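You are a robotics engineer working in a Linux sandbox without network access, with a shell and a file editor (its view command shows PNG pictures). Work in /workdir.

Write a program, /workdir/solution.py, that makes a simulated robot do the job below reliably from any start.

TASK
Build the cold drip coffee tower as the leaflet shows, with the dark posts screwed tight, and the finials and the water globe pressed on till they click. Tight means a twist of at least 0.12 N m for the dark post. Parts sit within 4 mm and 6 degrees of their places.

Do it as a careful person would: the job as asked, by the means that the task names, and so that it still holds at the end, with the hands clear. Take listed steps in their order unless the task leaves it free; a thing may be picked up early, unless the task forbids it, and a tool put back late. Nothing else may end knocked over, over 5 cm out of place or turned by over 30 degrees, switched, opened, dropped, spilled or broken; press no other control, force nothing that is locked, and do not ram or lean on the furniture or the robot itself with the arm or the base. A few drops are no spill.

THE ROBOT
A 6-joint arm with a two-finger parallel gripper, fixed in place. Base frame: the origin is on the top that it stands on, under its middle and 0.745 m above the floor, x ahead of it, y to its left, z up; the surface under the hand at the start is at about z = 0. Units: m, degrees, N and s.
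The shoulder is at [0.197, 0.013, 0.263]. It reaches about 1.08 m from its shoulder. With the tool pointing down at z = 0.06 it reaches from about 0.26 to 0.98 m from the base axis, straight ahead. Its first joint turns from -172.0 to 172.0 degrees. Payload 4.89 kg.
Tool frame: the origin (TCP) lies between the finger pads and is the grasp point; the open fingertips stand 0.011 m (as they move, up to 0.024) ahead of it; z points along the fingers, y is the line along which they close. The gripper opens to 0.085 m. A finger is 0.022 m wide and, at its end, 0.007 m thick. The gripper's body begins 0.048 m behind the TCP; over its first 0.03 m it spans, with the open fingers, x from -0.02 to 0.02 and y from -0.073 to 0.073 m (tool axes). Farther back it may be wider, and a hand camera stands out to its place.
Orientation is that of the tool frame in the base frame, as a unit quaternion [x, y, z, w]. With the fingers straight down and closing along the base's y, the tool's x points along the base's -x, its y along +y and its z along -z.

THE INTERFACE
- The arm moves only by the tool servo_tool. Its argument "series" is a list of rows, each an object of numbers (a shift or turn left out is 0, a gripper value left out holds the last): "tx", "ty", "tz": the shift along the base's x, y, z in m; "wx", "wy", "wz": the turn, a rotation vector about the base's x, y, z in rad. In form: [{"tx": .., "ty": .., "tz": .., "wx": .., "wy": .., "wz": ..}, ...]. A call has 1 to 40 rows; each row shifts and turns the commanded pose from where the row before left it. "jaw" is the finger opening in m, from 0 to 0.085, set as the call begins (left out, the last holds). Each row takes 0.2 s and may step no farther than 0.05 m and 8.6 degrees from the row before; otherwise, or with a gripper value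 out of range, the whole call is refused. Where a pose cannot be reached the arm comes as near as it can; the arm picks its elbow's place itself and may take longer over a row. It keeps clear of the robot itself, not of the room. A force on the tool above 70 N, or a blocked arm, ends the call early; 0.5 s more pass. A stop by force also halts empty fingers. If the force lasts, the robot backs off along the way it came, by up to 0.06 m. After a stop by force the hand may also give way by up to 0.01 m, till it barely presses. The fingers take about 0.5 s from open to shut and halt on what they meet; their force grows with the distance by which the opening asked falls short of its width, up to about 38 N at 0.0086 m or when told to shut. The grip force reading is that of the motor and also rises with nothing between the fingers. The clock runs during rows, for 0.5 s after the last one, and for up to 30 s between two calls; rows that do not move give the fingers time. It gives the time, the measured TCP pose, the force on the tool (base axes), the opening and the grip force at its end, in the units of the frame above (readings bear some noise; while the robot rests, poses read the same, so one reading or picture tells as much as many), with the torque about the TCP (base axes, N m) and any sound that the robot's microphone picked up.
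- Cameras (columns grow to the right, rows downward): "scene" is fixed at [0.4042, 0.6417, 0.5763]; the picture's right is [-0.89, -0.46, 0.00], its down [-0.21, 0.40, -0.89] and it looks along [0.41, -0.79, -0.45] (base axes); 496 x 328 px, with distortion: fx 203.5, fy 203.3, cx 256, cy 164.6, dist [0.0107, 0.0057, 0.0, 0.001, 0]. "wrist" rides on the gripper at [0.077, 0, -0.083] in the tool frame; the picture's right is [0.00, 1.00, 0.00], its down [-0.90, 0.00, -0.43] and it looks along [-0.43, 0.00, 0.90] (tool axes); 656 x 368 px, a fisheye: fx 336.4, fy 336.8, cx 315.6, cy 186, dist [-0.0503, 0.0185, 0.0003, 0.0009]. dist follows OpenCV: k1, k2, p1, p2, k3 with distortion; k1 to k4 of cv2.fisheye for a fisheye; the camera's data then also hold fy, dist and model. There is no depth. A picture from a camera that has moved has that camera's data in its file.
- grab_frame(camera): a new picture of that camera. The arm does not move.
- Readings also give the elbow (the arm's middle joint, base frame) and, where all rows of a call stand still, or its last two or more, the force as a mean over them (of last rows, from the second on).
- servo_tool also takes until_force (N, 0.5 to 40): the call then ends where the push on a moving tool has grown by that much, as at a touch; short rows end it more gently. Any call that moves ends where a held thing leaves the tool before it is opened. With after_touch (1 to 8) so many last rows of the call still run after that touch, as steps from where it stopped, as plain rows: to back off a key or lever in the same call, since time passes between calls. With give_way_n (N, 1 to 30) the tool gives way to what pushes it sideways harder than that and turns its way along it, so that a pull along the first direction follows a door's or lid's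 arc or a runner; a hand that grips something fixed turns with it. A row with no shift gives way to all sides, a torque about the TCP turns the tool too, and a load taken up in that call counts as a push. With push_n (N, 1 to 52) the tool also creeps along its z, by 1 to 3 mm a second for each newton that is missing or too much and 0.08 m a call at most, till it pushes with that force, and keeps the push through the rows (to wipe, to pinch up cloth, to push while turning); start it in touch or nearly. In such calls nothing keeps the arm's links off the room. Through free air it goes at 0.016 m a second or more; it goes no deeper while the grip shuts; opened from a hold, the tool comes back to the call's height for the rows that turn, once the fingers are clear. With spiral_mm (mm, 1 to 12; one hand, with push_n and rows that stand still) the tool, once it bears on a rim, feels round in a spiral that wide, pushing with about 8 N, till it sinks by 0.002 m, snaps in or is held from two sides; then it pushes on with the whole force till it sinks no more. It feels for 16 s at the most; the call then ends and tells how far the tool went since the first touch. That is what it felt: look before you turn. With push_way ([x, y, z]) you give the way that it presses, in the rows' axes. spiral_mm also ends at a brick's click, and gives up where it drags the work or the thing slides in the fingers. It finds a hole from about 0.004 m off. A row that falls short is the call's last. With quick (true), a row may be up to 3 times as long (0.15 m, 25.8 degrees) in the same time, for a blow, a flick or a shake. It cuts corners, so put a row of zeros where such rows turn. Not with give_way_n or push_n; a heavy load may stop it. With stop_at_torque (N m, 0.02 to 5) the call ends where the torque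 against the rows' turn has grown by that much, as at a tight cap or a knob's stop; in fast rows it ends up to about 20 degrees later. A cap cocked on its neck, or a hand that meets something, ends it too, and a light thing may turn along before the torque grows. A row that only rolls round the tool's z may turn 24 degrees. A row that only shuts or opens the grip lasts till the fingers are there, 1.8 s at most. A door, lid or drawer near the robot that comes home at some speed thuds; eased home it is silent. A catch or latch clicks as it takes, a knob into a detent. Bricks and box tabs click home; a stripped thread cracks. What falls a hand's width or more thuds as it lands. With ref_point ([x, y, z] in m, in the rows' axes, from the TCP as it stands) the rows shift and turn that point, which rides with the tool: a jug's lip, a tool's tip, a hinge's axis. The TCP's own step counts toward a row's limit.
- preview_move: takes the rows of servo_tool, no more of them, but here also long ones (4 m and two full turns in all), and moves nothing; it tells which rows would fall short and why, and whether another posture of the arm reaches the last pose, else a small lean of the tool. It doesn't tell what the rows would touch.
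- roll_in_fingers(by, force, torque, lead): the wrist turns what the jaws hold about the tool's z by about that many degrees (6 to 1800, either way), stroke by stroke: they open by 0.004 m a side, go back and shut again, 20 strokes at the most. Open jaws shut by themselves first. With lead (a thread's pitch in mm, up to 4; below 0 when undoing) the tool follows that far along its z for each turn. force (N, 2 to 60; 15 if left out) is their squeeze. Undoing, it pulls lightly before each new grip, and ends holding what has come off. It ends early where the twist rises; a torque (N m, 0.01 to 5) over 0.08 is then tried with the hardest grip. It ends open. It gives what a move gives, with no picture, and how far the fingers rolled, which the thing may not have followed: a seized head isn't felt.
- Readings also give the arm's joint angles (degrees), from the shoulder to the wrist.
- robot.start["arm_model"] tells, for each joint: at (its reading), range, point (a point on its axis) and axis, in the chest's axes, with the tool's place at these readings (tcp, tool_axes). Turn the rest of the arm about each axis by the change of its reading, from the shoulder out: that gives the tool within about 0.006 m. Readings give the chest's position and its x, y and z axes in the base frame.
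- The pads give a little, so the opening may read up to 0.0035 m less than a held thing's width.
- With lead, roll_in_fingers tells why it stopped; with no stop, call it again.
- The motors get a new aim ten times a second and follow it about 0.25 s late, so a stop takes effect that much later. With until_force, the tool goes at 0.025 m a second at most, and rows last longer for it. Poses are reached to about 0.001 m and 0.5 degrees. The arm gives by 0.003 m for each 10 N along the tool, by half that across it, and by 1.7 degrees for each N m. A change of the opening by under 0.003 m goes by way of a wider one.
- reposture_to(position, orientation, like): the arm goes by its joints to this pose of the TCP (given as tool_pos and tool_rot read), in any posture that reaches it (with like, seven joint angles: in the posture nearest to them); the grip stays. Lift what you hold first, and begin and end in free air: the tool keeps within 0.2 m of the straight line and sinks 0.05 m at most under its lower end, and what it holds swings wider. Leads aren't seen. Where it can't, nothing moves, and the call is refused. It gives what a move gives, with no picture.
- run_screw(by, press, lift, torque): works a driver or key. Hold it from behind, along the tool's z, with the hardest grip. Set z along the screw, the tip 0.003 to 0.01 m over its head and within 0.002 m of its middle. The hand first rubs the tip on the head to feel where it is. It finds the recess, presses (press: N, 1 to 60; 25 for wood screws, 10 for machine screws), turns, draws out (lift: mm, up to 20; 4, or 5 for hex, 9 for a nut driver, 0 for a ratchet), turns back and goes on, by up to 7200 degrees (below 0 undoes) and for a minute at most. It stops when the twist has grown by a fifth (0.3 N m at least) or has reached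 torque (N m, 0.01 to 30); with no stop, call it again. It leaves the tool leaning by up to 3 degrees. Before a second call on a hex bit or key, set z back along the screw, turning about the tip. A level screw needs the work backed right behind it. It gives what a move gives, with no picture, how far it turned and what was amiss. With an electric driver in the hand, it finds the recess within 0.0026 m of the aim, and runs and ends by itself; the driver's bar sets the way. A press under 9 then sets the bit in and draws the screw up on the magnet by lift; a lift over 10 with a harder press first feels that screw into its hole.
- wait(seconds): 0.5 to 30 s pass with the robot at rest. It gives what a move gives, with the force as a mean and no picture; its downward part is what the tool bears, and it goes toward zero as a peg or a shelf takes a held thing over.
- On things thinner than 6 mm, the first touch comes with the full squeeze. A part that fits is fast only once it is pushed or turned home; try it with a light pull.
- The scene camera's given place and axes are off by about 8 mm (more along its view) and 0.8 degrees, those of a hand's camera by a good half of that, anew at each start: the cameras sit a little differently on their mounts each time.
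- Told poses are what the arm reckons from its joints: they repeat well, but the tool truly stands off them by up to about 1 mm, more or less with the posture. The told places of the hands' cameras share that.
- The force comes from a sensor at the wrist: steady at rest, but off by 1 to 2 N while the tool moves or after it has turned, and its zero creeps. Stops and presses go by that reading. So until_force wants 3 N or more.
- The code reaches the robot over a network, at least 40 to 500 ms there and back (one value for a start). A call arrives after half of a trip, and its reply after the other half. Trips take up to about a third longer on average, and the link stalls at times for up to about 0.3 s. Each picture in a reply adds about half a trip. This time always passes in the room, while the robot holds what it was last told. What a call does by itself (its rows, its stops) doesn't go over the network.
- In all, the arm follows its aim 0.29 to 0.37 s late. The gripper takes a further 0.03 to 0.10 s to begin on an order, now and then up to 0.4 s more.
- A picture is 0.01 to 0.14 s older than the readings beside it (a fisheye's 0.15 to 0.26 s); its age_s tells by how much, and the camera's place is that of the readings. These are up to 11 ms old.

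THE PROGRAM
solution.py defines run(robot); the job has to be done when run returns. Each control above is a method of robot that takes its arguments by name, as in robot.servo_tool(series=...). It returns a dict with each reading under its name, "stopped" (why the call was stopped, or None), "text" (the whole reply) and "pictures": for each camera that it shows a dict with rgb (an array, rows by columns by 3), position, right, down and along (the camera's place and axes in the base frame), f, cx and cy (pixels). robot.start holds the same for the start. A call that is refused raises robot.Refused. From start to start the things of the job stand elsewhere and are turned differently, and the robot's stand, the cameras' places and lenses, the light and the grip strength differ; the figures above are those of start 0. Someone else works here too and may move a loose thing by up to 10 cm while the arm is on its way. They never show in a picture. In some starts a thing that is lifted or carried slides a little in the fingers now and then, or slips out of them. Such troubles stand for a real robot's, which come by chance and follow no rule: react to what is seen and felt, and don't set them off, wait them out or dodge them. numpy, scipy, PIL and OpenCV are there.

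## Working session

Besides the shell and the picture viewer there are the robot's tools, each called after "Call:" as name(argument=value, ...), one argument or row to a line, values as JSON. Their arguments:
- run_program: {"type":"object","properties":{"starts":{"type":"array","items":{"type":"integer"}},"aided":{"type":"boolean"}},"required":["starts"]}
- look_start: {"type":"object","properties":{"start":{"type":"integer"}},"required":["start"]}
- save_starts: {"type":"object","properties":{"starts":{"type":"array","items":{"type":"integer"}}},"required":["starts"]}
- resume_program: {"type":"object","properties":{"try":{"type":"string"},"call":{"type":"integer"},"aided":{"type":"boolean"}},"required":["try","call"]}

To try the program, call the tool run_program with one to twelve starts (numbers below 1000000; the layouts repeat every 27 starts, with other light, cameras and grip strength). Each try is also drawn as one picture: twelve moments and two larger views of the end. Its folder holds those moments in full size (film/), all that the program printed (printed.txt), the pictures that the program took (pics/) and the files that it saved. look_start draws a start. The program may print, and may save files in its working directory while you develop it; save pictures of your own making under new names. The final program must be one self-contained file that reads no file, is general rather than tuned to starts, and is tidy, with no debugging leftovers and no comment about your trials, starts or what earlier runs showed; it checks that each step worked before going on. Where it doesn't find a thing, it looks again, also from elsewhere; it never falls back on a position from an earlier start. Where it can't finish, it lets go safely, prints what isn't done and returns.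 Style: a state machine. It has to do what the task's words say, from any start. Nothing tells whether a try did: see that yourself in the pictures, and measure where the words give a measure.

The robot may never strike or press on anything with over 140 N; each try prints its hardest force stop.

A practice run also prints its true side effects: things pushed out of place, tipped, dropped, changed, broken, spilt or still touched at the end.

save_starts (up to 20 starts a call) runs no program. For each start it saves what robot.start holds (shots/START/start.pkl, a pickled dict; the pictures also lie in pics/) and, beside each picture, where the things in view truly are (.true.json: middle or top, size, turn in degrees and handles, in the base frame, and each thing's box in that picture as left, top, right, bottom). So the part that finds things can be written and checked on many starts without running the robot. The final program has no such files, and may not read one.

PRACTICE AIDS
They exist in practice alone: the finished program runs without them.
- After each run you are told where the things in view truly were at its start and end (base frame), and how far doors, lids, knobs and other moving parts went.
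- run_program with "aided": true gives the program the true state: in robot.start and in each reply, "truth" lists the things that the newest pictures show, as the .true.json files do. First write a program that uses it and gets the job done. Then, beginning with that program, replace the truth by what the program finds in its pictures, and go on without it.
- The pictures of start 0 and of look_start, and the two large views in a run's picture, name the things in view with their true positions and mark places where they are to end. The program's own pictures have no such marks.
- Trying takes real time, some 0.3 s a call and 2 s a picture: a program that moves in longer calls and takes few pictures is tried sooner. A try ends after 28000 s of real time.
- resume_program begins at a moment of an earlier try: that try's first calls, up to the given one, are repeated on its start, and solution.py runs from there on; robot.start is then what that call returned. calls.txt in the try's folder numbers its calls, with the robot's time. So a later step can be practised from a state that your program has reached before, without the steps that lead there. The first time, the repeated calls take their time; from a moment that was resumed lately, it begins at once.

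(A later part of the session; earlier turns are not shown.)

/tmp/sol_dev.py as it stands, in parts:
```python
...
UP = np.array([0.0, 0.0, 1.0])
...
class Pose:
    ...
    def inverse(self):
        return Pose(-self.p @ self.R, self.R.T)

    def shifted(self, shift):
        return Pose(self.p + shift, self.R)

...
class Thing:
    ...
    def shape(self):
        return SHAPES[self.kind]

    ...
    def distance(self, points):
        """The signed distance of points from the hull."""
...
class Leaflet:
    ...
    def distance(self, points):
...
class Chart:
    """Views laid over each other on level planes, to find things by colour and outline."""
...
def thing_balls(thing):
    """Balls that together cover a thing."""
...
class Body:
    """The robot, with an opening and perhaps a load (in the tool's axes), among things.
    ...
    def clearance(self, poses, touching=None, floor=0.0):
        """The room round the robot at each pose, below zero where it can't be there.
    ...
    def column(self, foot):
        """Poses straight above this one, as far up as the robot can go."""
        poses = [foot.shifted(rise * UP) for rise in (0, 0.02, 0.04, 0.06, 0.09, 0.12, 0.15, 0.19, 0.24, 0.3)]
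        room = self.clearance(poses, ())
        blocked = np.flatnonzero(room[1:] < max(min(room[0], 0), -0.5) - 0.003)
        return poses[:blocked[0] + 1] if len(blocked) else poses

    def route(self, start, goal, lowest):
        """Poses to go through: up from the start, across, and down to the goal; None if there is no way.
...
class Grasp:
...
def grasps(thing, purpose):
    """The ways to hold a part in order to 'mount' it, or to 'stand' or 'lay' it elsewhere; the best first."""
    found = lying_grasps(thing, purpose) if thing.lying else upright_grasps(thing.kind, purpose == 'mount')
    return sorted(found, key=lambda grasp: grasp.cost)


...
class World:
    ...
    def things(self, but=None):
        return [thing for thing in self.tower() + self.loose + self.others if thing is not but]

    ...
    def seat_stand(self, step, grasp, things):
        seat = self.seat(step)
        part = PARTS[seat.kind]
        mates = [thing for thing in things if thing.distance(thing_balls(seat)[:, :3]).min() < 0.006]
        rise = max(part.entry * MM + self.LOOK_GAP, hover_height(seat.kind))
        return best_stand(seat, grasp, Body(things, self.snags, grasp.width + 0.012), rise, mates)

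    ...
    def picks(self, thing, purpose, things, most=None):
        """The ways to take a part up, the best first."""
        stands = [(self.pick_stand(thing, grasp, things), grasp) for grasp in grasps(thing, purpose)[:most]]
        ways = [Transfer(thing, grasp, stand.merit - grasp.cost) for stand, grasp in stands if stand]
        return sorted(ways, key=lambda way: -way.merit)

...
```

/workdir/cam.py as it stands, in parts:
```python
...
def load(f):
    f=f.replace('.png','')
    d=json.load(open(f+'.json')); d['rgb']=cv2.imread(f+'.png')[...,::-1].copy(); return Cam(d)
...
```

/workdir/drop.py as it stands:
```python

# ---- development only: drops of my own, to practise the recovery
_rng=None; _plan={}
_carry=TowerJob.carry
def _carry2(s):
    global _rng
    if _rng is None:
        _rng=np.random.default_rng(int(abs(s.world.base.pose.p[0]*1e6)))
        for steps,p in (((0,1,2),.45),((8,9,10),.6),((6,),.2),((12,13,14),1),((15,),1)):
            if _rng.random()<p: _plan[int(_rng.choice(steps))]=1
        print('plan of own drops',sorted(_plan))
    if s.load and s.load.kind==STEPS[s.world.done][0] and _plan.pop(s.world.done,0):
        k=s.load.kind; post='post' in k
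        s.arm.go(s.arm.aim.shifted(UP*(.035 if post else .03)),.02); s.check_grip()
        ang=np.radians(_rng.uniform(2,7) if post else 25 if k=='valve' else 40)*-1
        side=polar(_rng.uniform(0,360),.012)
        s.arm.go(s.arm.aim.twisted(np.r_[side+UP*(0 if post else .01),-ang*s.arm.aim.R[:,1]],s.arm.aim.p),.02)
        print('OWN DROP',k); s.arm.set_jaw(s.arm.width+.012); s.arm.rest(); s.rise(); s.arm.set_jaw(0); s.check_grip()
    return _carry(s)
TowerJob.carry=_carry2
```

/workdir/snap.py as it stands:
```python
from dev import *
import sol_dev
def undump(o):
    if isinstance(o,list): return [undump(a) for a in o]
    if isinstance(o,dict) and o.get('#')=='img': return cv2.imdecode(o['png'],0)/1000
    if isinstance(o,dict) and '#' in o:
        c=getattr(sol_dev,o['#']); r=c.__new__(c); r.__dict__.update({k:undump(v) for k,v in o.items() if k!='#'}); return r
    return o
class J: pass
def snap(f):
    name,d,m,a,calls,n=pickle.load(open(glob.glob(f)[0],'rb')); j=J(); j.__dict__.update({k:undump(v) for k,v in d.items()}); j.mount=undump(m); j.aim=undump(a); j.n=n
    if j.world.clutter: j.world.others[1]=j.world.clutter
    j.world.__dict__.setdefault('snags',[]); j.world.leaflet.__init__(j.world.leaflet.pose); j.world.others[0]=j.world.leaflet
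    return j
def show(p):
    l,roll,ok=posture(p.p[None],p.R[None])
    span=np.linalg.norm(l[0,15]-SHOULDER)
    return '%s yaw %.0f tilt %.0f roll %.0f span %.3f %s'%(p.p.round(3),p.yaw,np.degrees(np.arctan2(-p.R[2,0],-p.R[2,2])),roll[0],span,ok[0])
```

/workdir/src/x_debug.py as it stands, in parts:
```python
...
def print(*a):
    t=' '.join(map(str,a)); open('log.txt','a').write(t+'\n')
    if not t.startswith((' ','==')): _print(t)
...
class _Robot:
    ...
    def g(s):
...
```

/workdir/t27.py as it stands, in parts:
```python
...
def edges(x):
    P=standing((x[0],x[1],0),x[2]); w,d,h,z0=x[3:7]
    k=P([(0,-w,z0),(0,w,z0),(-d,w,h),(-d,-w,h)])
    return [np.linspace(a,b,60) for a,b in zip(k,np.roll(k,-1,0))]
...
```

```bash
cd /workdir; grep -n -E "^(==|[A-Z])|   !|found" runs/024_start20/log.txt | cut -c1-260 | sed -n 25,110p
```

```text
148:== step 8 pale post [0.649 -0.403 0.020] tilt -0 skew 0   call 314 t 933.1
161:== step 9 pale post [0.690 -0.448 0.020] tilt -0 skew 0   call 337 t 975.4
174:== step 10 pale post [0.730 -0.492 0.020] tilt -0 skew 0   call 359 t 1016.8
180:OWN DROP pale post
181:CARRY: the pale post is not in the fingers
185:   found 8 of 8 [('pale post', 0.87)] [('pale post', '[0.718 -0.474 0.062]', 0, 0, 0.87)] mount [0.8 1.3 -0.4]
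188:   found 8 of 8 [] [('pale post', '[0.718 -0.476 0.082]', 0, 39, 1.1)] mount [0.8 1.3 -0.4]
189:== step 10 pale post [0.718 -0.476 0.020] tilt -0 skew 0   call 404 t 1107.3
203:== step 11 valve plate [0.909 -0.304 0.000] tilt -0 skew 0   call 431 t 1166.4
216:== step 12 finial [0.447 0.020 0.000] tilt -0 skew 0   call 455 t 1210.5
226:   ! servo_tool snap stopped in row 10: the force on the tool changed by as much as was asked; the commanded pose now lies on the row's line, as far along as the tool got  [0.9, 0.7, 1.1] 0.0175
231:== step 13 finial [0.500 -0.101 0.000] tilt 8 skew 0   call 482 t 1262.3
237:   ! servo_tool pop None  [1.2, -0.1, -0.4] 0.0175
238:OWN DROP finial
239:CARRY: the finial is not in the fingers
243:   found 5 of 5 [] [('finial', '[0.520 -0.090 0.012]', 50, -18, 1.2)] mount [0.8 1.3 -0.4]
246:   found 5 of 5 [] [('finial', '[0.520 -0.092 0.009]', 90, -31, 1.28)] mount [0.8 1.3 -0.4]
247:== step 13 finial [0.282 -0.103 0.000] tilt -16 skew 0   call 529 t 1363.8
257:   ! servo_tool snap stopped in row 9: the force on the tool changed by as much as was asked; the commanded pose now lies on the row's line, as far along as the tool got  [0.0, 0.2, 1.8] 0.0175
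262:== step 14 finial [0.509 -0.085 0.009] tilt 90 skew 0 spot [0.510 -0.095 0.009] lean 90 LYING 90 call 554 t 1414.8
272:== step 14 finial [0.511 -0.096 0.009] tilt 36 skew 0  LYING 90 call 578 t 1459.1
282:   ! servo_tool snap stopped in row 9: the force on the tool changed by as much as was asked; the commanded pose now lies on the row's line, as far along as the tool got  [-0.1, 0.4, -0.2] 0.0181
287:== step 15 valve [0.458 -0.031 0.000] tilt -0 skew 0   call 605 t 1509.5
293:OWN DROP valve
294:CARRY: the valve is not in the fingers
298:   found 3 of 3 [] [('valve', '[0.522 -0.030 0.018]', 124, -89, 1.17)] mount [0.8 1.3 -0.4]
301:   found 3 of 3 [] [('valve', '[0.522 -0.030 0.019]', 120, -88, 1.16)] mount [0.8 1.3 -0.4]
302:== step 15 lid [0.580 -0.004 0.000] tilt -0 skew 0 spot [0.615 -0.035 0.000] lean 0  call 652 t 1596.2
312:Not found: the valve, or a way to grip it
316:   found 3 of 3 [] [('valve', '[0.521 -0.030 0.019]', 120, -89, 1.0)] mount [0.8 1.3 -0.4]
317:Not found: the valve, or a way to grip it
321:   found 4 of 4 [] [('valve', '[0.521 -0.030 0.019]', 120, -88, 1.0), ('finial', '[0.523 -0.022 0.037]', 124, -75, 0.92)] mount [0.8 1.3 -0.4]
324:   found 3 of 4 [] [('valve', '[0.522 -0.030 0.019]', 120, -89, 1.0)] mount [0.8 1.3 -0.4]
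327:   found 4 of 4 [('finial', 0.79)] [('valve', '[0.522 -0.030 0.019]', 120, -89, 1.0), ('finial', '[0.609 -0.034 0.040]', 19, -177, 0.79)] mount [0.8 1.3 -0.4]
330:   found 4 of 4 [] [('valve', '[0.522 -0.030 0.019]', 120, -89, 1.0), ('finial', '[0.615 -0.035 0.032]', 1, -26, 1.16)] mount [0.8 1.3 -0.4]
331:== step 14 finial [0.615 -0.035 0.019] tilt -0 skew 0   call 751 t 1802.3
334:APPROACH: the finial is not seen as it was
338:   found 4 of 4 [] [('valve', '[0.522 -0.030 0.019]', 120, -88, 1.0), ('finial', '[0.616 -0.035 0.044]', 13, 4, 1.01)] mount [0.8 1.3 -0.4]
341:   found 4 of 4 [] [('valve', '[0.521 -0.030 0.019]', 120, -89, 1.0), ('finial', '[0.614 -0.034 0.031]', 2, 59, 1.14)] mount [0.8 1.3 -0.4]
342:== step 14 finial [0.614 -0.034 0.019] tilt 2 skew 0  LYING 2 call 788 t 1876.6
348:   ! servo_tool pop None  [-0.3, 2.1, 4.2] 0.0175
349:CARRY: a move was stopped: it fell short
353:   found 2 of 4 [] [('valve', '[0.521 -0.030 0.019]', 120, -88, 1.0)] mount [0.8 1.3 -0.4]
356:Not found: lid
357:   found 2 of 4 [] [('valve', '[0.522 -0.030 0.019]', 120, -89, 1.0)] mount [0.8 1.3 -0.4]
361:   found 2 of 4 [] [('valve', '[0.521 -0.030 0.019]', 120, -89, 1.0)] mount [0.8 1.3 -0.4]
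364:Not found: lid
365:   found 2 of 4 [] [('valve', '[0.521 -0.030 0.019]', 120, -89, 1.0)] mount [0.8 1.3 -0.4]
369:   found 2 of 4 [] [('valve', '[0.521 -0.030 0.019]', 120, -88, 1.0)] mount [0.8 1.3 -0.4]
372:   found 2 of 4 [] [('valve', '[0.521 -0.030 0.019]', 120, -88, 1.0)] mount [0.8 1.3 -0.4]
373:   ! servo_tool snap None  [1.8, 1.0, 23.3] 0.0175
374:   ! servo_tool pop None  [0.3, 1.9, 6.2] 0.0175
375:CARRY: a move was stopped: it fell short
379:   found 2 of 4 [] [('valve', '[0.521 -0.030 0.019]', 120, -88, 1.0)] mount [0.8 1.3 -0.4]
382:   found 2 of 4 [] [('valve', '[0.521 -0.030 0.019]', 120, -89, 1.0)] mount [0.8 1.3 -0.4]
383:   ! servo_tool snap None  [2.5, 0.8, 20.9] 0.0175
384:   ! servo_tool pop None  [0.5, 1.9, 5.3] 0.0175
385:CARRY: a move was stopped: it fell short
389:   found 2 of 4 [] [('valve', '[0.521 -0.030 0.019]', 120, -88, 1.0)] mount [0.8 1.3 -0.4]
392:   found 2 of 4 [] [('valve', '[0.521 -0.030 0.019]', 120, -89, 1.0)] mount [0.8 1.3 -0.4]
393:   ! servo_tool snap None  [1.1, 0.7, 23.4] 0.0175
394:   ! servo_tool pop None  [1.7, 2.9, 8.3] 0.0175
395:CARRY: a move was stopped: it fell short
399:   found 2 of 4 [] [('valve', '[0.521 -0.030 0.019]', 120, -89, 1.0)] mount [0.8 1.3 -0.4]
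402:   found 2 of 4 [] [('valve', '[0.521 -0.030 0.019]', 120, -89, 1.0)] mount [0.8 1.3 -0.4]
403:   ! servo_tool pop, snap None  [4.7, 0.7, 10.8] 0.0175
407:AIM: the tower is not where it was
409:   ! servo_tool pop None  [0.9, 0.3, 2.3] 0.0175
412:   found 2 of 4 [] [('valve', '[0.521 -0.030 0.019]', 120, -88, 1.0)] mount [0.8 1.3 -0.4]
415:   found 2 of 4 [] [('valve', '[0.522 -0.030 0.019]', 120, -89, 1.0)] mount [0.8 1.3 -0.4]
416:   ! servo_tool thud None  [0.1, 1.1, 2.8] 0.0175
417:   ! servo_tool snap None  [3.3, 1.3, 20.1] 0.0175
418:   ! servo_tool pop None  [0.4, -0.2, 3.1] 0.0175
419:CARRY: a move was stopped: it fell short
423:   found 2 of 4 [] [('valve', '[0.521 -0.030 0.019]', 120, -88, 1.0)] mount [0.8 1.3 -0.4]
426:   found 2 of 4 [] [('valve', '[0.521 -0.030 0.019]', 120, -89, 1.0)] mount [0.8 1.3 -0.4]
428:   ! wait snap, thud, thud None  [0.7, 1.0, 16.9] 0.0175
431:AIM: the tower is not where it was
433:   ! servo_tool pop None  [0.8, 3.0, 8.4] 0.0175
436:   found 2 of 4 [] [('valve', '[0.521 -0.030 0.019]', 120, -88, 1.0)] mount [0.8 1.3 -0.4]
439:   found 2 of 4 [] [('valve', '[0.522 -0.030 0.019]', 120, -89, 1.0)] mount [0.8 1.3 -0.4]
440:   ! servo_tool snap None  [0.5, 0.6, 22.8] 0.0175
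441:   ! servo_tool pop None  [1.3, 2.5, 8.7] 0.0175
442:CARRY: a move was stopped: it fell short
446:   found 2 of 4 [] [('valve', '[0.521 -0.030 0.019]', 120, -88, 1.0)] mount [0.8 1.3 -0.4]
449:   found 2 of 4 [] [('valve', '[0.521 -0.030 0.019]', 120, -89, 1.0)] mount [0.8 1.3 -0.4]
```

```bash
cd /workdir && sed -n 216,330p runs/024_start20/log.txt | cut -c1-200; ls runs/024_start20/film | head -20
```

```text
== step 12 finial [0.447 0.020 0.000] tilt -0 skew 0   call 455 t 1210.5
    fit v91 finial x1 dof2 score 0.89 n55 d[0.3 0.2 0.0] r[0.0 0.0 0.0] err[-0.9 -0.2 -0.5]
    fit v91 finial x1 dof2 score 0.89 n55 d[0.3 0.2 0.0] r[0.0 0.0 0.0] err[-0.9 -0.2 -0.5]
    feel 6 from [-0.5 0.1 38.2] to [-0.0 -0.2 -0.4] F [0.6, 0.7, 0.0] w 0.0397
    fit v92 finial x1 dof2 score 0.62 n24 d[0.1 0.9 0.0] r[0.0 0.0 0.0] err[-0.8 -0.2 -0.5]
    gripped 0.0175 27.7 load [-0.3 0.2 25.3]
   AIM call 469 t 1241.4
    held v93 match 0.74 -> 0.74 [-0.0 0.0 0.0] lean 0.0 err[-0.2 -0.2 0.1] size[0.018 0.018 0.025]
    fit v93 base x12 dof3 score 0.74 n893 d[0.1 -0.3 0.0] r[0.0 0.0 -0.2] err[-0.6 -1.1 -4.5]
    fit v93 pale post x1 dof2 score 0.87 n127 d[-0.6 0.1 0.0] r[0.0 0.0 0.0] err[-1.3 -0.0 -0.0]
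   ! servo_tool snap stopped in row 10: the force on the tool changed by as much as was asked; the commanded pose now lies on the row's line, as far along as the tool got  [0.9, 0.7, 1.1] 0.0175
    feel 5 from [-0.2 -0.1 18.5] to [0.2 -0.4 5.7] F [0.7, 0.6, 0.9] w 0.0175
    feel 18 from [0.2 -0.4 12.7] to [0.1 -0.3 10.5] F [1.6, 0.8, -0.6] w 0.0175
    fit v94 base x13 dof3 score 0.74 n992 d[-0.2 0.4 0.0] r[0.0 0.0 -0.0] err[-0.5 -0.7 -4.5]
    fit v94 finial x1 dof3 score 0.69 n55 d[-0.0 0.1 0.2] r[0.0 0.0 0.0] err[-0.7 0.2 0.2]
== step 13 finial [0.500 -0.101 0.000] tilt 8 skew 0   call 482 t 1262.3
    fit v95 finial x1 dof2 score 0.90 n57 d[0.6 0.6 0.0] r[0.0 0.0 0.0] err[-0.9 0.1 -0.5]
    fit v95 finial x1 dof2 score 0.90 n57 d[0.6 0.6 0.0] r[0.0 0.0 0.0] err[-0.9 0.1 -0.5]
    feel 6 from [0.2 0.7 38.2] to [0.4 -0.3 0.2] F [0.4, 0.1, -0.5] w 0.0392
    fit v96 finial x1 dof2 score 0.69 n31 d[0.2 -0.0 0.0] r[0.0 0.0 0.0] err[0.2 -0.0 -0.5]
    gripped 0.0175 27.8 load [1.1 0.5 27.3]
   ! servo_tool pop None  [1.2, -0.1, -0.4] 0.0175
OWN DROP finial
CARRY: the finial is not in the fingers
   RECOVER call 498 t 1291.6
   SURVEY call 499 t 1293.5
    fit v97 base x13 dof3 score 0.06 n5146 d[-3.3 1.5 0.0] r[0.0 0.0 -4.9] 
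   found 5 of 5 [] [('finial', '[0.520 -0.090 0.012]', 50, -18, 1.2)] mount [0.8 1.3 -0.4]
   INSPECT call 516 t 1320.0
    fit v97 base x13 dof3 score 0.74 n6903 d[0.1 -0.1 0.0] r[0.0 0.0 -0.1] err[-1.4 -0.3 -4.5]
   found 5 of 5 [] [('finial', '[0.520 -0.092 0.009]', 90, -31, 1.28)] mount [0.8 1.3 -0.4]
== step 13 finial [0.282 -0.103 0.000] tilt -16 skew 0   call 529 t 1363.8
    fit v106 finial x1 dof2 score 0.87 n56 d[1.2 1.4 0.0] r[0.0 0.0 0.0] 
    fit v106 finial x1 dof2 score 0.87 n56 d[1.2 1.4 0.0] r[0.0 0.0 0.0] 
    feel 6 from [0.1 -0.2 38.1] to [0.3 -0.4 -0.5] F [-0.4, 0.3, 0.4] w 0.04
    fit v107 finial x1 dof2 score 0.59 n27 d[0.4 -0.1 0.0] r[0.0 0.0 0.0] 
    gripped 0.0175 28.0 load [-1.9 0.4 28.0]
   AIM call 542 t 1395.8
    held v108 match 0.61 -> 0.61 [-0.0 0.0 0.0] lean 0.0 err[-76.7 -82.9 30.5] size[0.018 0.018 0.025]
    fit v108 base x13 dof3 score 0.79 n648 d[-0.1 0.7 0.0] r[0.0 0.0 -0.1] err[-0.9 0.3 -4.5]
    fit v108 pale post x1 dof2 score 0.88 n62 d[-0.9 -0.1 0.0] r[0.0 0.0 0.0] err[-1.7 0.8 -0.0]
   ! servo_tool snap stopped in row 9: the force on the tool changed by as much as was asked; the commanded pose now lies on the row's line, as far along as the tool got  [0.0, 0.2, 1.8] 0.0175
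    feel 5 from [0.1 0.3 18.0] to [0.9 -0.4 5.3] F [0.0, 0.2, 1.2] w 0.0175
    feel 18 from [0.9 -0.4 12.3] to [0.9 -0.5 10.4] F [0.8, -0.1, -0.4] w 0.0173
    fit v109 base x14 dof3 score 0.75 n694 d[0.4 -0.1 0.0] r[0.0 0.0 0.2] err[-0.7 -0.0 -4.5]
    fit v109 finial x1 dof3 score 0.61 n56 d[0.2 -0.2 0.2] r[0.0 0.0 0.0] 
== step 14 finial [0.509 -0.085 0.009] tilt 90 skew 0 spot [0.510 -0.095 0.009] lean 90 LYING 90 call 554 t 1414.8
    fit v110 finial x1 dof3 score 0.90 n58 d[0.4 0.5 0.0] r[0.0 0.0 -0.6] err[-0.2 -0.4 -0.2]
    fit v110 finial x1 dof3 score 0.90 n58 d[0.5 0.5 0.0] r[0.0 0.0 -0.7] err[-0.2 -0.4 -0.2]
    feel 6 from [0.2 -0.1 38.2] to [0.1 0.1 -0.2] F [0.2, 0.3, -0.3] w 0.0257
    fit v111 finial x1 dof3 score 0.80 n26 d[0.1 -0.1 0.0] r[0.0 0.0 0.0] err[-0.3 -0.6 -0.2]
    gripped 0.0175 28.2 load [12.5 0.4 17.7]
    held v112 match 0.84 -> 0.84 [0.0 0.0 0.0] lean 0.0 err[-0.5 0.4 -0.6] size[0.018 0.018 0.025]
    feel 4 from [-0.2 -0.1 27.2] to [0.0 -0.3 5.3] F [-0.3, 0.2, 0.4] w 0.0175
    fit v113 finial x1 dof3 score 0.90 n58 d[-0.3 -1.2 0.0] r[0.0 0.0 -0.5] err[-0.5 0.5 -0.2]
    fit v113 finial x1 dof3 score 0.90 n58 d[-0.3 -1.2 0.0] r[0.0 0.0 -0.6] err[-0.5 0.5 -0.2]
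== step 14 finial [0.511 -0.096 0.009] tilt 36 skew 0  LYING 90 call 578 t 1459.1
    fit v114 finial x1 dof3 score 0.88 n59 d[-0.0 0.1 0.0] r[0.0 0.0 0.0] err[-0.6 0.6 -0.2]
    fit v114 finial x1 dof3 score 0.88 n59 d[-0.1 0.1 0.0] r[0.0 0.0 0.1] err[-0.6 0.6 -0.2]
    feel 6 from [0.1 -0.4 37.7] to [-0.2 -0.2 0.6] F [0.7, -0.5, -0.3] w 0.0313
    fit v115 finial x1 dof3 score 0.72 n35 d[0.4 0.4 0.0] r[0.0 0.0 -0.1] err[-0.6 1.1 -0.2]
    gripped 0.0181 28.3 load [3.6 0.3 31.0]
   AIM call 592 t 1488.7
    held v116 match 0.75 -> 0.75 [0.0 0.0 0.0] lean 0.0 err[-0.7 0.1 -0.1] size[0.018 0.018 0.025]
    fit v116 base x14 dof3 score 0.83 n255 d[-0.2 -0.2 0.0] r[0.0 0.0 -0.2] err[-1.0 -0.0 -4.5]
    fit v116 pale post x1 dof2 score 0.51 n22 d[-0.3 0.1 0.0] r[0.0 0.0 0.0] err[-1.1 -0.1 -0.0]
   ! servo_tool snap stopped in row 9: the force on the tool changed by as much as was asked; the commanded pose now lies on the row's line, as far along as the tool got  [-0.1, 0.4, -0.2] 0.0181
    feel 5 from [0.3 0.1 17.5] to [0.7 -0.0 5.8] F [-0.1, 0.4, -0.2] w 0.0181
    feel 18 from [0.7 -0.0 12.8] to [0.4 0.4 12.3] F [-0.1, 0.8, -0.7] w 0.0181
    fit v117 base x15 dof3 score 0.88 n200 d[-0.1 0.1 0.0] r[0.0 0.0 0.0] err[-1.0 0.1 -4.5]
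    fit v117 finial x1 dof3 score 0.85 n59 d[-0.3 0.3 0.1] r[0.0 0.0 0.0] err[-0.9 0.2 0.1]
== step 15 valve [0.458 -0.031 0.000] tilt -0 skew 0   call 605 t 1509.5
    fit v118 valve x1 dof2 score 0.83 n106 d[0.5 0.6 0.0] r[0.0 0.0 0.0] err[-0.1 0.1 0.0]
    fit v118 valve x1 dof2 score 0.83 n106 d[0.5 0.6 0.0] r[0.0 0.0 0.0] err[-0.1 0.1 0.0]
    feel 6 from [0.2 -0.5 37.8] to [0.0 -0.2 0.1] F [0.1, 0.8, 0.0] w 0.0505
    fit v119 valve x1 dof2 score 0.72 n97 d[0.1 0.0 0.0] r[0.0 0.0 0.0] err[-0.0 0.0 0.0]
    gripped 0.0281 27.6 load [-0.3 0.8 53.7]
OWN DROP valve
CARRY: the valve is not in the fingers
   RECOVER call 622 t 1540.6
   SURVEY call 623 t 1542.5
    fit v120 base x15 dof3 score 0.74 n5436 d[0.9 0.2 0.0] r[0.0 0.0 -0.1] err[-1.5 -0.6 -4.5]
   found 3 of 3 [] [('valve', '[0.522 -0.030 0.018]', 124, -89, 1.17)] mount [0.8 1.3 -0.4]
   INSPECT call 639 t 1567.6
    fit v120 base x15 dof3 score 0.74 n6962 d[-0.2 0.0 0.0] r[0.0 0.0 0.1] err[-1.3 -0.5 -4.5]
   found 3 of 3 [] [('valve', '[0.522 -0.030 0.019]', 120, -88, 1.16)] mount [0.8 1.3 -0.4]
== step 15 lid [0.580 -0.004 0.000] tilt -0 skew 0 spot [0.615 -0.035 0.000] lean 0  call 652 t 1596.2
    fit v129 lid x1 dof2 score 0.86 n156 d[0.3 0.5 0.0] r[0.0 0.0 0.0] err[-0.6 0.7 -0.5]
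    fit v129 lid x1 dof2 score 0.86 n156 d[0.3 0.5 0.0] r[0.0 0.0 0.0] err[-0.6 0.7 -0.5]
    feel 6 from [0.0 0.4 37.9] to [0.3 0.1 0.2] F [-1.5, -0.5, 1.3] w 0.0392
    fit v130 lid x1 dof2 score 0.81 n103 d[0.6 0.3 0.0] r[0.0 0.0 0.0] err[-0.0 -0.1 -0.5]
    gripped 0.0181 27.5 load [-0.4 0.6 42.6]
    held v131 match 0.79 -> 0.79 [-0.0 -0.0 0.0] lean 0.0 err[-0.1 0.1 -0.7] size[0.056 0.056 0.031]
    feel 4 from [0.3 0.2 27.1] to [0.8 0.3 5.2] F [-1.1, -0.4, 0.2] w 0.0181
    fit v132 lid x1 dof2 score 0.85 n156 d[-0.8 -0.9 0.0] r[0.0 0.0 0.0] err[-0.2 -0.0 -0.5]
    fit v132 lid x1 dof2 score 0.85 n156 d[-0.8 -0.9 0.0] r[0.0 0.0 0.0] err[-0.2 -0.0 -0.5]
Not found: the valve, or a way to grip it
   RECOVER call 675 t 1644.6
   SURVEY call 676 t 1647.7
    fit v133 base x15 dof3 score 0.72 n2945 d[-0.1 0.4 0.0] r[0.0 0.0 -0.1] err[-1.2 -0.2 -4.5]
   found 3 of 3 [] [('valve', '[0.521 -0.030 0.019]', 120, -89, 1.0)] mount [0.8 1.3 -0.4]
Not found: the valve, or a way to grip it
   RECOVER call 692 t 1671.6
   SURVEY call 693 t 1675.5
    fit v138 base x15 dof3 score 0.76 n2722 d[0.7 -0.6 0.0] r[0.0 0.0 -0.1] err[-1.9 -0.8 -4.5]
   found 4 of 4 [] [('valve', '[0.521 -0.030 0.019]', 120, -88, 1.0), ('finial', '[0.523 -0.022 0.037]', 124, -75, 0.92)] mount [0.8 1.3 -0.4]
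   INSPECT call 708 t 1698.3
    fit v138 base x14 dof3 score 0.77 n4619 d[-0.4 0.5 0.0] r[0.0 0.0 0.2] err[-1.3 -0.5 -4.5]
   found 3 of 4 [] [('valve', '[0.522 -0.030 0.019]', 120, -89, 1.0)] mount [0.8 1.3 -0.4]
   INSPECT call 721 t 1727.3
    fit v138 base x14 dof3 score 0.76 n5517 d[-0.1 0.1 0.0] r[0.0 0.0 -0.0] err[-1.2 -0.3 -4.5]
   found 4 of 4 [('finial', 0.79)] [('valve', '[0.522 -0.030 0.019]', 120, -89, 1.0), ('finial', '[0.609 -0.034 0.040]', 19, -177, 0.79)] mount [0.8 1.3 -0.4]
   INSPECT call 734 t 1758.8
    fit v138 base x14 dof3 score 0.75 n7257 d[-0.0 0.0 0.0] r[0.0 0.0 -0.0] err[-1.1 -0.3 -4.5]
   found 4 of 4 [] [('valve', '[0.522 -0.030 0.019]', 120, -89, 1.0), ('finial', '[0.615 -0.035 0.032]', 1, -26, 1.16)] mount [0.8 1.3 -0.4]
00_0s.png
01_81s.png
02_177s.png
03_588s.png
04_1209s.png
05_1659s.png
06_2511s.png
07_3425s.png
08_4444s.png
09_5192s.png
10_6057s.png
11_6912s.png
```

```bash
cd /workdir && grep -A12 "glass is not in" runs/024_start4/log.txt | cut -c1-250;  grep -A12 "pale post is not in" runs/024_start19/log.txt | cut -c1-250; grep -A8 "valve is not in" runs/024_start17/log.txt | cut -c1-250; grep -B3 -A8 "fell short" runs/024_start12/log.txt | cut -c1-200; ls runs/024_start4/s*CHOOSE* | tail -7;  ls runs/024_start19/s*CHOOSE* | tail -7; ls runs/024_start17/s*SURVEY* | head -8
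```

```text
CARRY: the glass is not in the fingers
   RECOVER call 258 t 699.7
   SURVEY call 259 t 701.2
    fit v48 base x6 dof3 score 0.63 n4528 d[0.3 0.4 0.0] r[0.0 0.0 0.1] err[-0.5 -0.1 -4.5]
   found 13 of 13 [] [('glass', '[0.339 0.184 0.026]', 90, 83, 1.08)] mount [5.2 3.6 6.6]
   INSPECT call 275 t 720.9
    fit v48 base x6 dof3 score 0.64 n5023 d[0.0 0.1 0.0] r[0.0 0.0 0.0] err[-0.5 -0.1 -4.5]
   found 13 of 13 [] [('glass', '[0.339 0.183 0.026]', 90, 83, 1.13)] mount [5.2 3.6 6.6]
Not found: the glass, or a way to grip it
   RECOVER call 287 t 745.5
   SURVEY call 288 t 751.8
    fit v57 base x6 dof3 score 0.65 n2760 d[0.1 0.0 0.0] r[0.0 0.0 -0.2] err[-0.4 -0.2 -4.5]
   found 13 of 13 [] [('glass', '[0.340 0.183 0.026]', 90, 83, 1.0)] mount [5.2 3.6 6.6]
CARRY: the pale post is not in the fingers
   RECOVER call 312 t 844.3
   SURVEY call 313 t 846.0
    fit v57 base x9 dof3 score 0.74 n4946 d[-0.4 -0.9 0.0] r[0.0 0.0 -0.0] err[1.0 -1.9 -4.5]
   found 9 of 9 [] [('pale post', '[0.661 -0.390 0.014]', 90, 133, 1.25)] mount [-2.3 4.9 6.2]
   INSPECT call 329 t 869.1
    fit v57 base x9 dof3 score 0.73 n6410 d[-0.2 -0.8 0.0] r[0.0 0.0 -0.1] err[0.6 -1.2 -4.5]
   found 9 of 9 [] [('pale post', '[0.660 -0.391 0.010]', 90, 135, 1.33)] mount [-2.3 4.9 6.2]
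== step 9 pale post [0.772 -0.454 0.020] tilt -0 skew 0   call 341 t 899.6
    fit v66 pale post x1 dof2 score 0.61 n209 d[-0.4 -0.1 0.0] r[0.0 0.0 0.0] err[0.2 -0.4 0.0]
    fit v66 pale post x1 dof2 score 0.61 n209 d[-0.4 -0.1 0.0] r[0.0 0.0 0.0] err[0.2 -0.4 0.0]
    feel 6 from [0.5 -0.1 58.1] to [0.2 0.3 0.3] F [-0.5, 0.0, 0.6] w 0.0403
    fit v67 pale post x1 dof3 score 0.58 n161 d[0.1 0.8 0.0] r[-0.0 0.4 0.0] err[0.8 0.2 0.0]
CARRY: the valve is not in the fingers
   RECOVER call 586 t 1329.9
   SURVEY call 587 t 1331.2
SURVEY: there is no clear way
   RECOVER call 588 t 1333.6
   SURVEY call 589 t 1335.0
SURVEY: there is no clear way
   RECOVER call 589 t 1335.0
   SURVEY call 590 t 1336.5
    feel 6 from [-0.0 -0.0 38.7] to [-0.0 -0.0 0.1] F [0.3, 0.2, -0.2] w 0.0505
    fit v120 valve x1 dof2 score 0.72 n105 d[0.3 0.2 0.0] r[0.0 0.0 0.0] err[0.9 0.4 0.0]
    gripped 0.0281 41.1 load [4.7 0.7 54.9]
CARRY: a move was stopped: it fell short
   RECOVER call 629 t 1398.4
   SURVEY call 630 t 1400.1
    fit v121 base x15 dof3 score 0.74 n5434 d[0.5 0.6 0.0] r[0.0 0.0 -0.2] err[0.9 -1.0 -4.5]
   found 2 of 3 [] [] mount [-0.8 -7.2 5.3]
   AIM call 647 t 1428.9
    held v126 match 0.71 -> 0.71 [0.0 -0.0 0.0] lean 0.0 err[0.9 -0.3 -0.3] size[0.028 0.028 0.052]
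    fit v126 base x15 dof3 score 0.75 n876 d[-0.7 0.4 0.0] r[0.0 0.0 0.1] err[1.1 -0.1 -4.5]
    fit v126 valve plate x1 dof3 score 0.75 n278 d[0.0 0.1 0.0] r[0.0 0.0 0.1] 
runs/024_start4/s0246_CHOOSE.pkl
runs/024_start4/s0287_CHOOSE.pkl
runs/024_start4/s0304_CHOOSE.pkl
runs/024_start4/s0320_CHOOSE.pkl
runs/024_start4/s0336_CHOOSE.pkl
runs/024_start4/s0352_CHOOSE.pkl
runs/024_start4/s0368_CHOOSE.pkl
runs/024_start19/s0341_CHOOSE.pkl
runs/024_start19/s0363_CHOOSE.pkl
runs/024_start19/s0380_CHOOSE.pkl
runs/024_start19/s0396_CHOOSE.pkl
runs/024_start19/s0412_CHOOSE.pkl
runs/024_start19/s0428_CHOOSE.pkl
runs/024_start19/s0444_CHOOSE.pkl
runs/024_start17/s0000_SURVEY.pkl
runs/024_start17/s0142_SURVEY.pkl
runs/024_start17/s0515_SURVEY.pkl
runs/024_start17/s0587_SURVEY.pkl
runs/024_start17/s0589_SURVEY.pkl
runs/024_start17/s0590_SURVEY.pkl
runs/024_start17/s0591_SURVEY.pkl
runs/024_start17/s0592_SURVEY.pkl
```

```bash
cd /workdir && cat > t31.py <<'E'
from snap import *
def why(b,p,touch=None,floor=0):
    out=[]
    for t in [None]+b.things:
        bb=Body([t] if t else [],[],0); bb.balls,bb.ends,bb.hand=b.balls,b.ends,b.hand
        c=bb.clearance([p],touch,floor)[0]
        if c<.03: out.append((t.kind if t else 'self',round(float(c),3)))
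    return sorted(out,key=lambda x:x[1])[:3]
if __name__=='__main__':
    j=snap('runs/024_start4/s0287_C*'); w=j.world; g=[t for t in w.loose if t.kind=='glass'][0]
    print([(o.kind,round(float(o.distance(thing_balls(g)[:,:3]).min()),3)) for o in w.things(g) if o.distance(g.middle)<.15])
    for pu in('mount','stand','lay'):
        G=grasps(g,pu); print(pu,len(G),len(w.picks(g,pu,w.things(g))))
        for gr in G[:4]: p=g.pose@gr.hand; print('   ',show(p),why(Body(w.things(g),[],gr.opening),p,()))
    j=snap('runs/024_start17/s0589_S*'); w=j.world; b=Body(w.things(),[],.085); print(show(j.aim),why(b,j.aim),[show(p) for p in b.column(j.aim)])
    j=snap('runs/024_start17/s0587_S*'); print(show(j.aim))
    j=snap('runs/024_start12/s0629_R*'); print(show(j.aim), [show(s) for s in j.world.snags], show(j.stand))
    j=snap(sorted(glob.glob('runs/024_start12/s06[012]*_CARRY*'))[-1]); w=j.world; print(show(j.aim)); b=Body(w.things(),[],.028,j.load)
    st=w.seat_stand(w.done,Grasp(j.load.pose.inverse(),.028),w.things()).tool.shifted(UP*.052); print([show(p) for p in b.route(j.aim,st,0)])
E
python t31.py; grep -n "^62[0-9]" runs/024_start12/calls.txt
```

```text
[('filter', 0.058), ('clutter', 0.006)]
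mount 4 0
    [0.344 0.221 0.032] yaw 83 tilt -66 roll -21 span 0.472 True [('clutter', -0.086), ('self', 0.019), ('base', 0.019)]
    [0.344 0.221 0.034] yaw 83 tilt -60 roll -26 span 0.449 True [('clutter', -0.086), ('self', 0.024), ('base', 0.024)]
    [0.344 0.22  0.035] yaw 83 tilt -54 roll -30 span 0.426 True [('clutter', -0.085), ('self', 0.028), ('base', 0.028)]
    [0.344 0.219 0.036] yaw 83 tilt -48 roll -35 span 0.403 True [('clutter', -0.085)]
stand 9 0
    [0.344 0.221 0.032] yaw 83 tilt -66 roll -21 span 0.472 True [('clutter', -0.086), ('self', 0.019), ('base', 0.019)]
    [0.344 0.221 0.034] yaw 83 tilt -60 roll -26 span 0.449 True [('clutter', -0.086), ('self', 0.024), ('base', 0.024)]
    [0.344 0.22  0.035] yaw 83 tilt -54 roll -30 span 0.426 True [('clutter', -0.085), ('self', 0.028), ('base', 0.028)]
    [0.344 0.219 0.036] yaw 83 tilt -48 roll -35 span 0.403 True [('clutter', -0.085)]
lay 88 0
    [0.342 0.208 0.041] yaw 83 tilt -0 roll -69 span 0.225 True [('clutter', -0.081)]
    [0.342 0.208 0.041] yaw -97 tilt 0 roll 111 span 0.225 True [('clutter', -0.081)]
    [0.343 0.209 0.041] yaw 83 tilt -6 roll -65 span 0.246 True [('clutter', -0.081)]
    [0.342 0.206 0.041] yaw -97 tilt -6 roll 106 span 0.206 True [('clutter', -0.081)]
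[ 0.908 -0.076  0.091] yaw -10 tilt -18 roll -4 span 0.827 False [('self', -1.0), ('base', -1.0), ('studs', -1.0)] ['[ 0.908 -0.076  0.091] yaw -10 tilt -18 roll -4 span 0.827 False']
[ 0.908 -0.076  0.091] yaw -10 tilt -19 roll -4 span 0.831 False
[ 0.917 -0.306  0.085] yaw -30 tilt 8 roll 2 span 0.769 True ['[ 0.918 -0.31   0.089] yaw -30 tilt -3 roll 1 span 0.817 False'] [ 0.917 -0.306  0.055] yaw -30 tilt 8 roll 2 span 0.768 True
620:620 1386.2 s wait
621:621 1386.4 s grab_frame
622:622 1387.9 s servo_tool
623:623 1390.6 s servo_tool
624:624 1392.3 s servo_tool
625:625 1393.5 s wait
626:626 1393.7 s grab_frame
627:627 1395.3 s servo_tool
628:628 1396.8 s servo_tool
629:629 1398.4 s servo_toolTraceback (most recent call last):
  File "/workdir/t31.py", line 18, in <module>
    j=snap(sorted(glob.glob('runs/024_start12/s06[012]*_CARRY*'))[-1]); w=j.world; print(show(j.aim)); b=Body(w.things(),[],.028,j.load)
           ~~~~~~~~~~~~~~~~~~~~~~~~~~~~~~~~~~~~~~~~~~~~~~~~~~~~~~^^^^
IndexError: list index out of range
```

```bash
cd /workdir && python vw.py 024_start4 48 53 54 55 && python - <<'E'
from snap import *
j=snap('runs/024_start4/s0287_C*'); w=j.world
im=np.dstack([np.clip(w.ground*20,0,1),np.clip(w.clutter.gaps*20,0,1),np.clip(w.clutter.gaps*20,0,1)])*255
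im=np.ascontiguousarray(im.astype(np.uint8))
for t in w.things():
    if hasattr(t,'shape'):
        for p in t.pose(t.shape.edges[::3,:3]):
            c=((p-Chart.CORNER)/Chart.STEP).astype(int); im[np.clip(c[0],0,499),np.clip(c[1],0,589)]=(0,0,255)
a=cv2.imread('pics/m1.png'); im=cv2.resize(im[::-1,::-1],None,fx=a.shape[0]/500*.7,fy=a.shape[0]/500*.7); im=np.pad(im,((0,a.shape[0]-im.shape[0]),(0,0),(0,0)))
cv2.imwrite('pics/m1.png',cv2.resize(np.hstack([a,im]),None,fx=.75,fy=.75))
E
```

```text
(no output)
```

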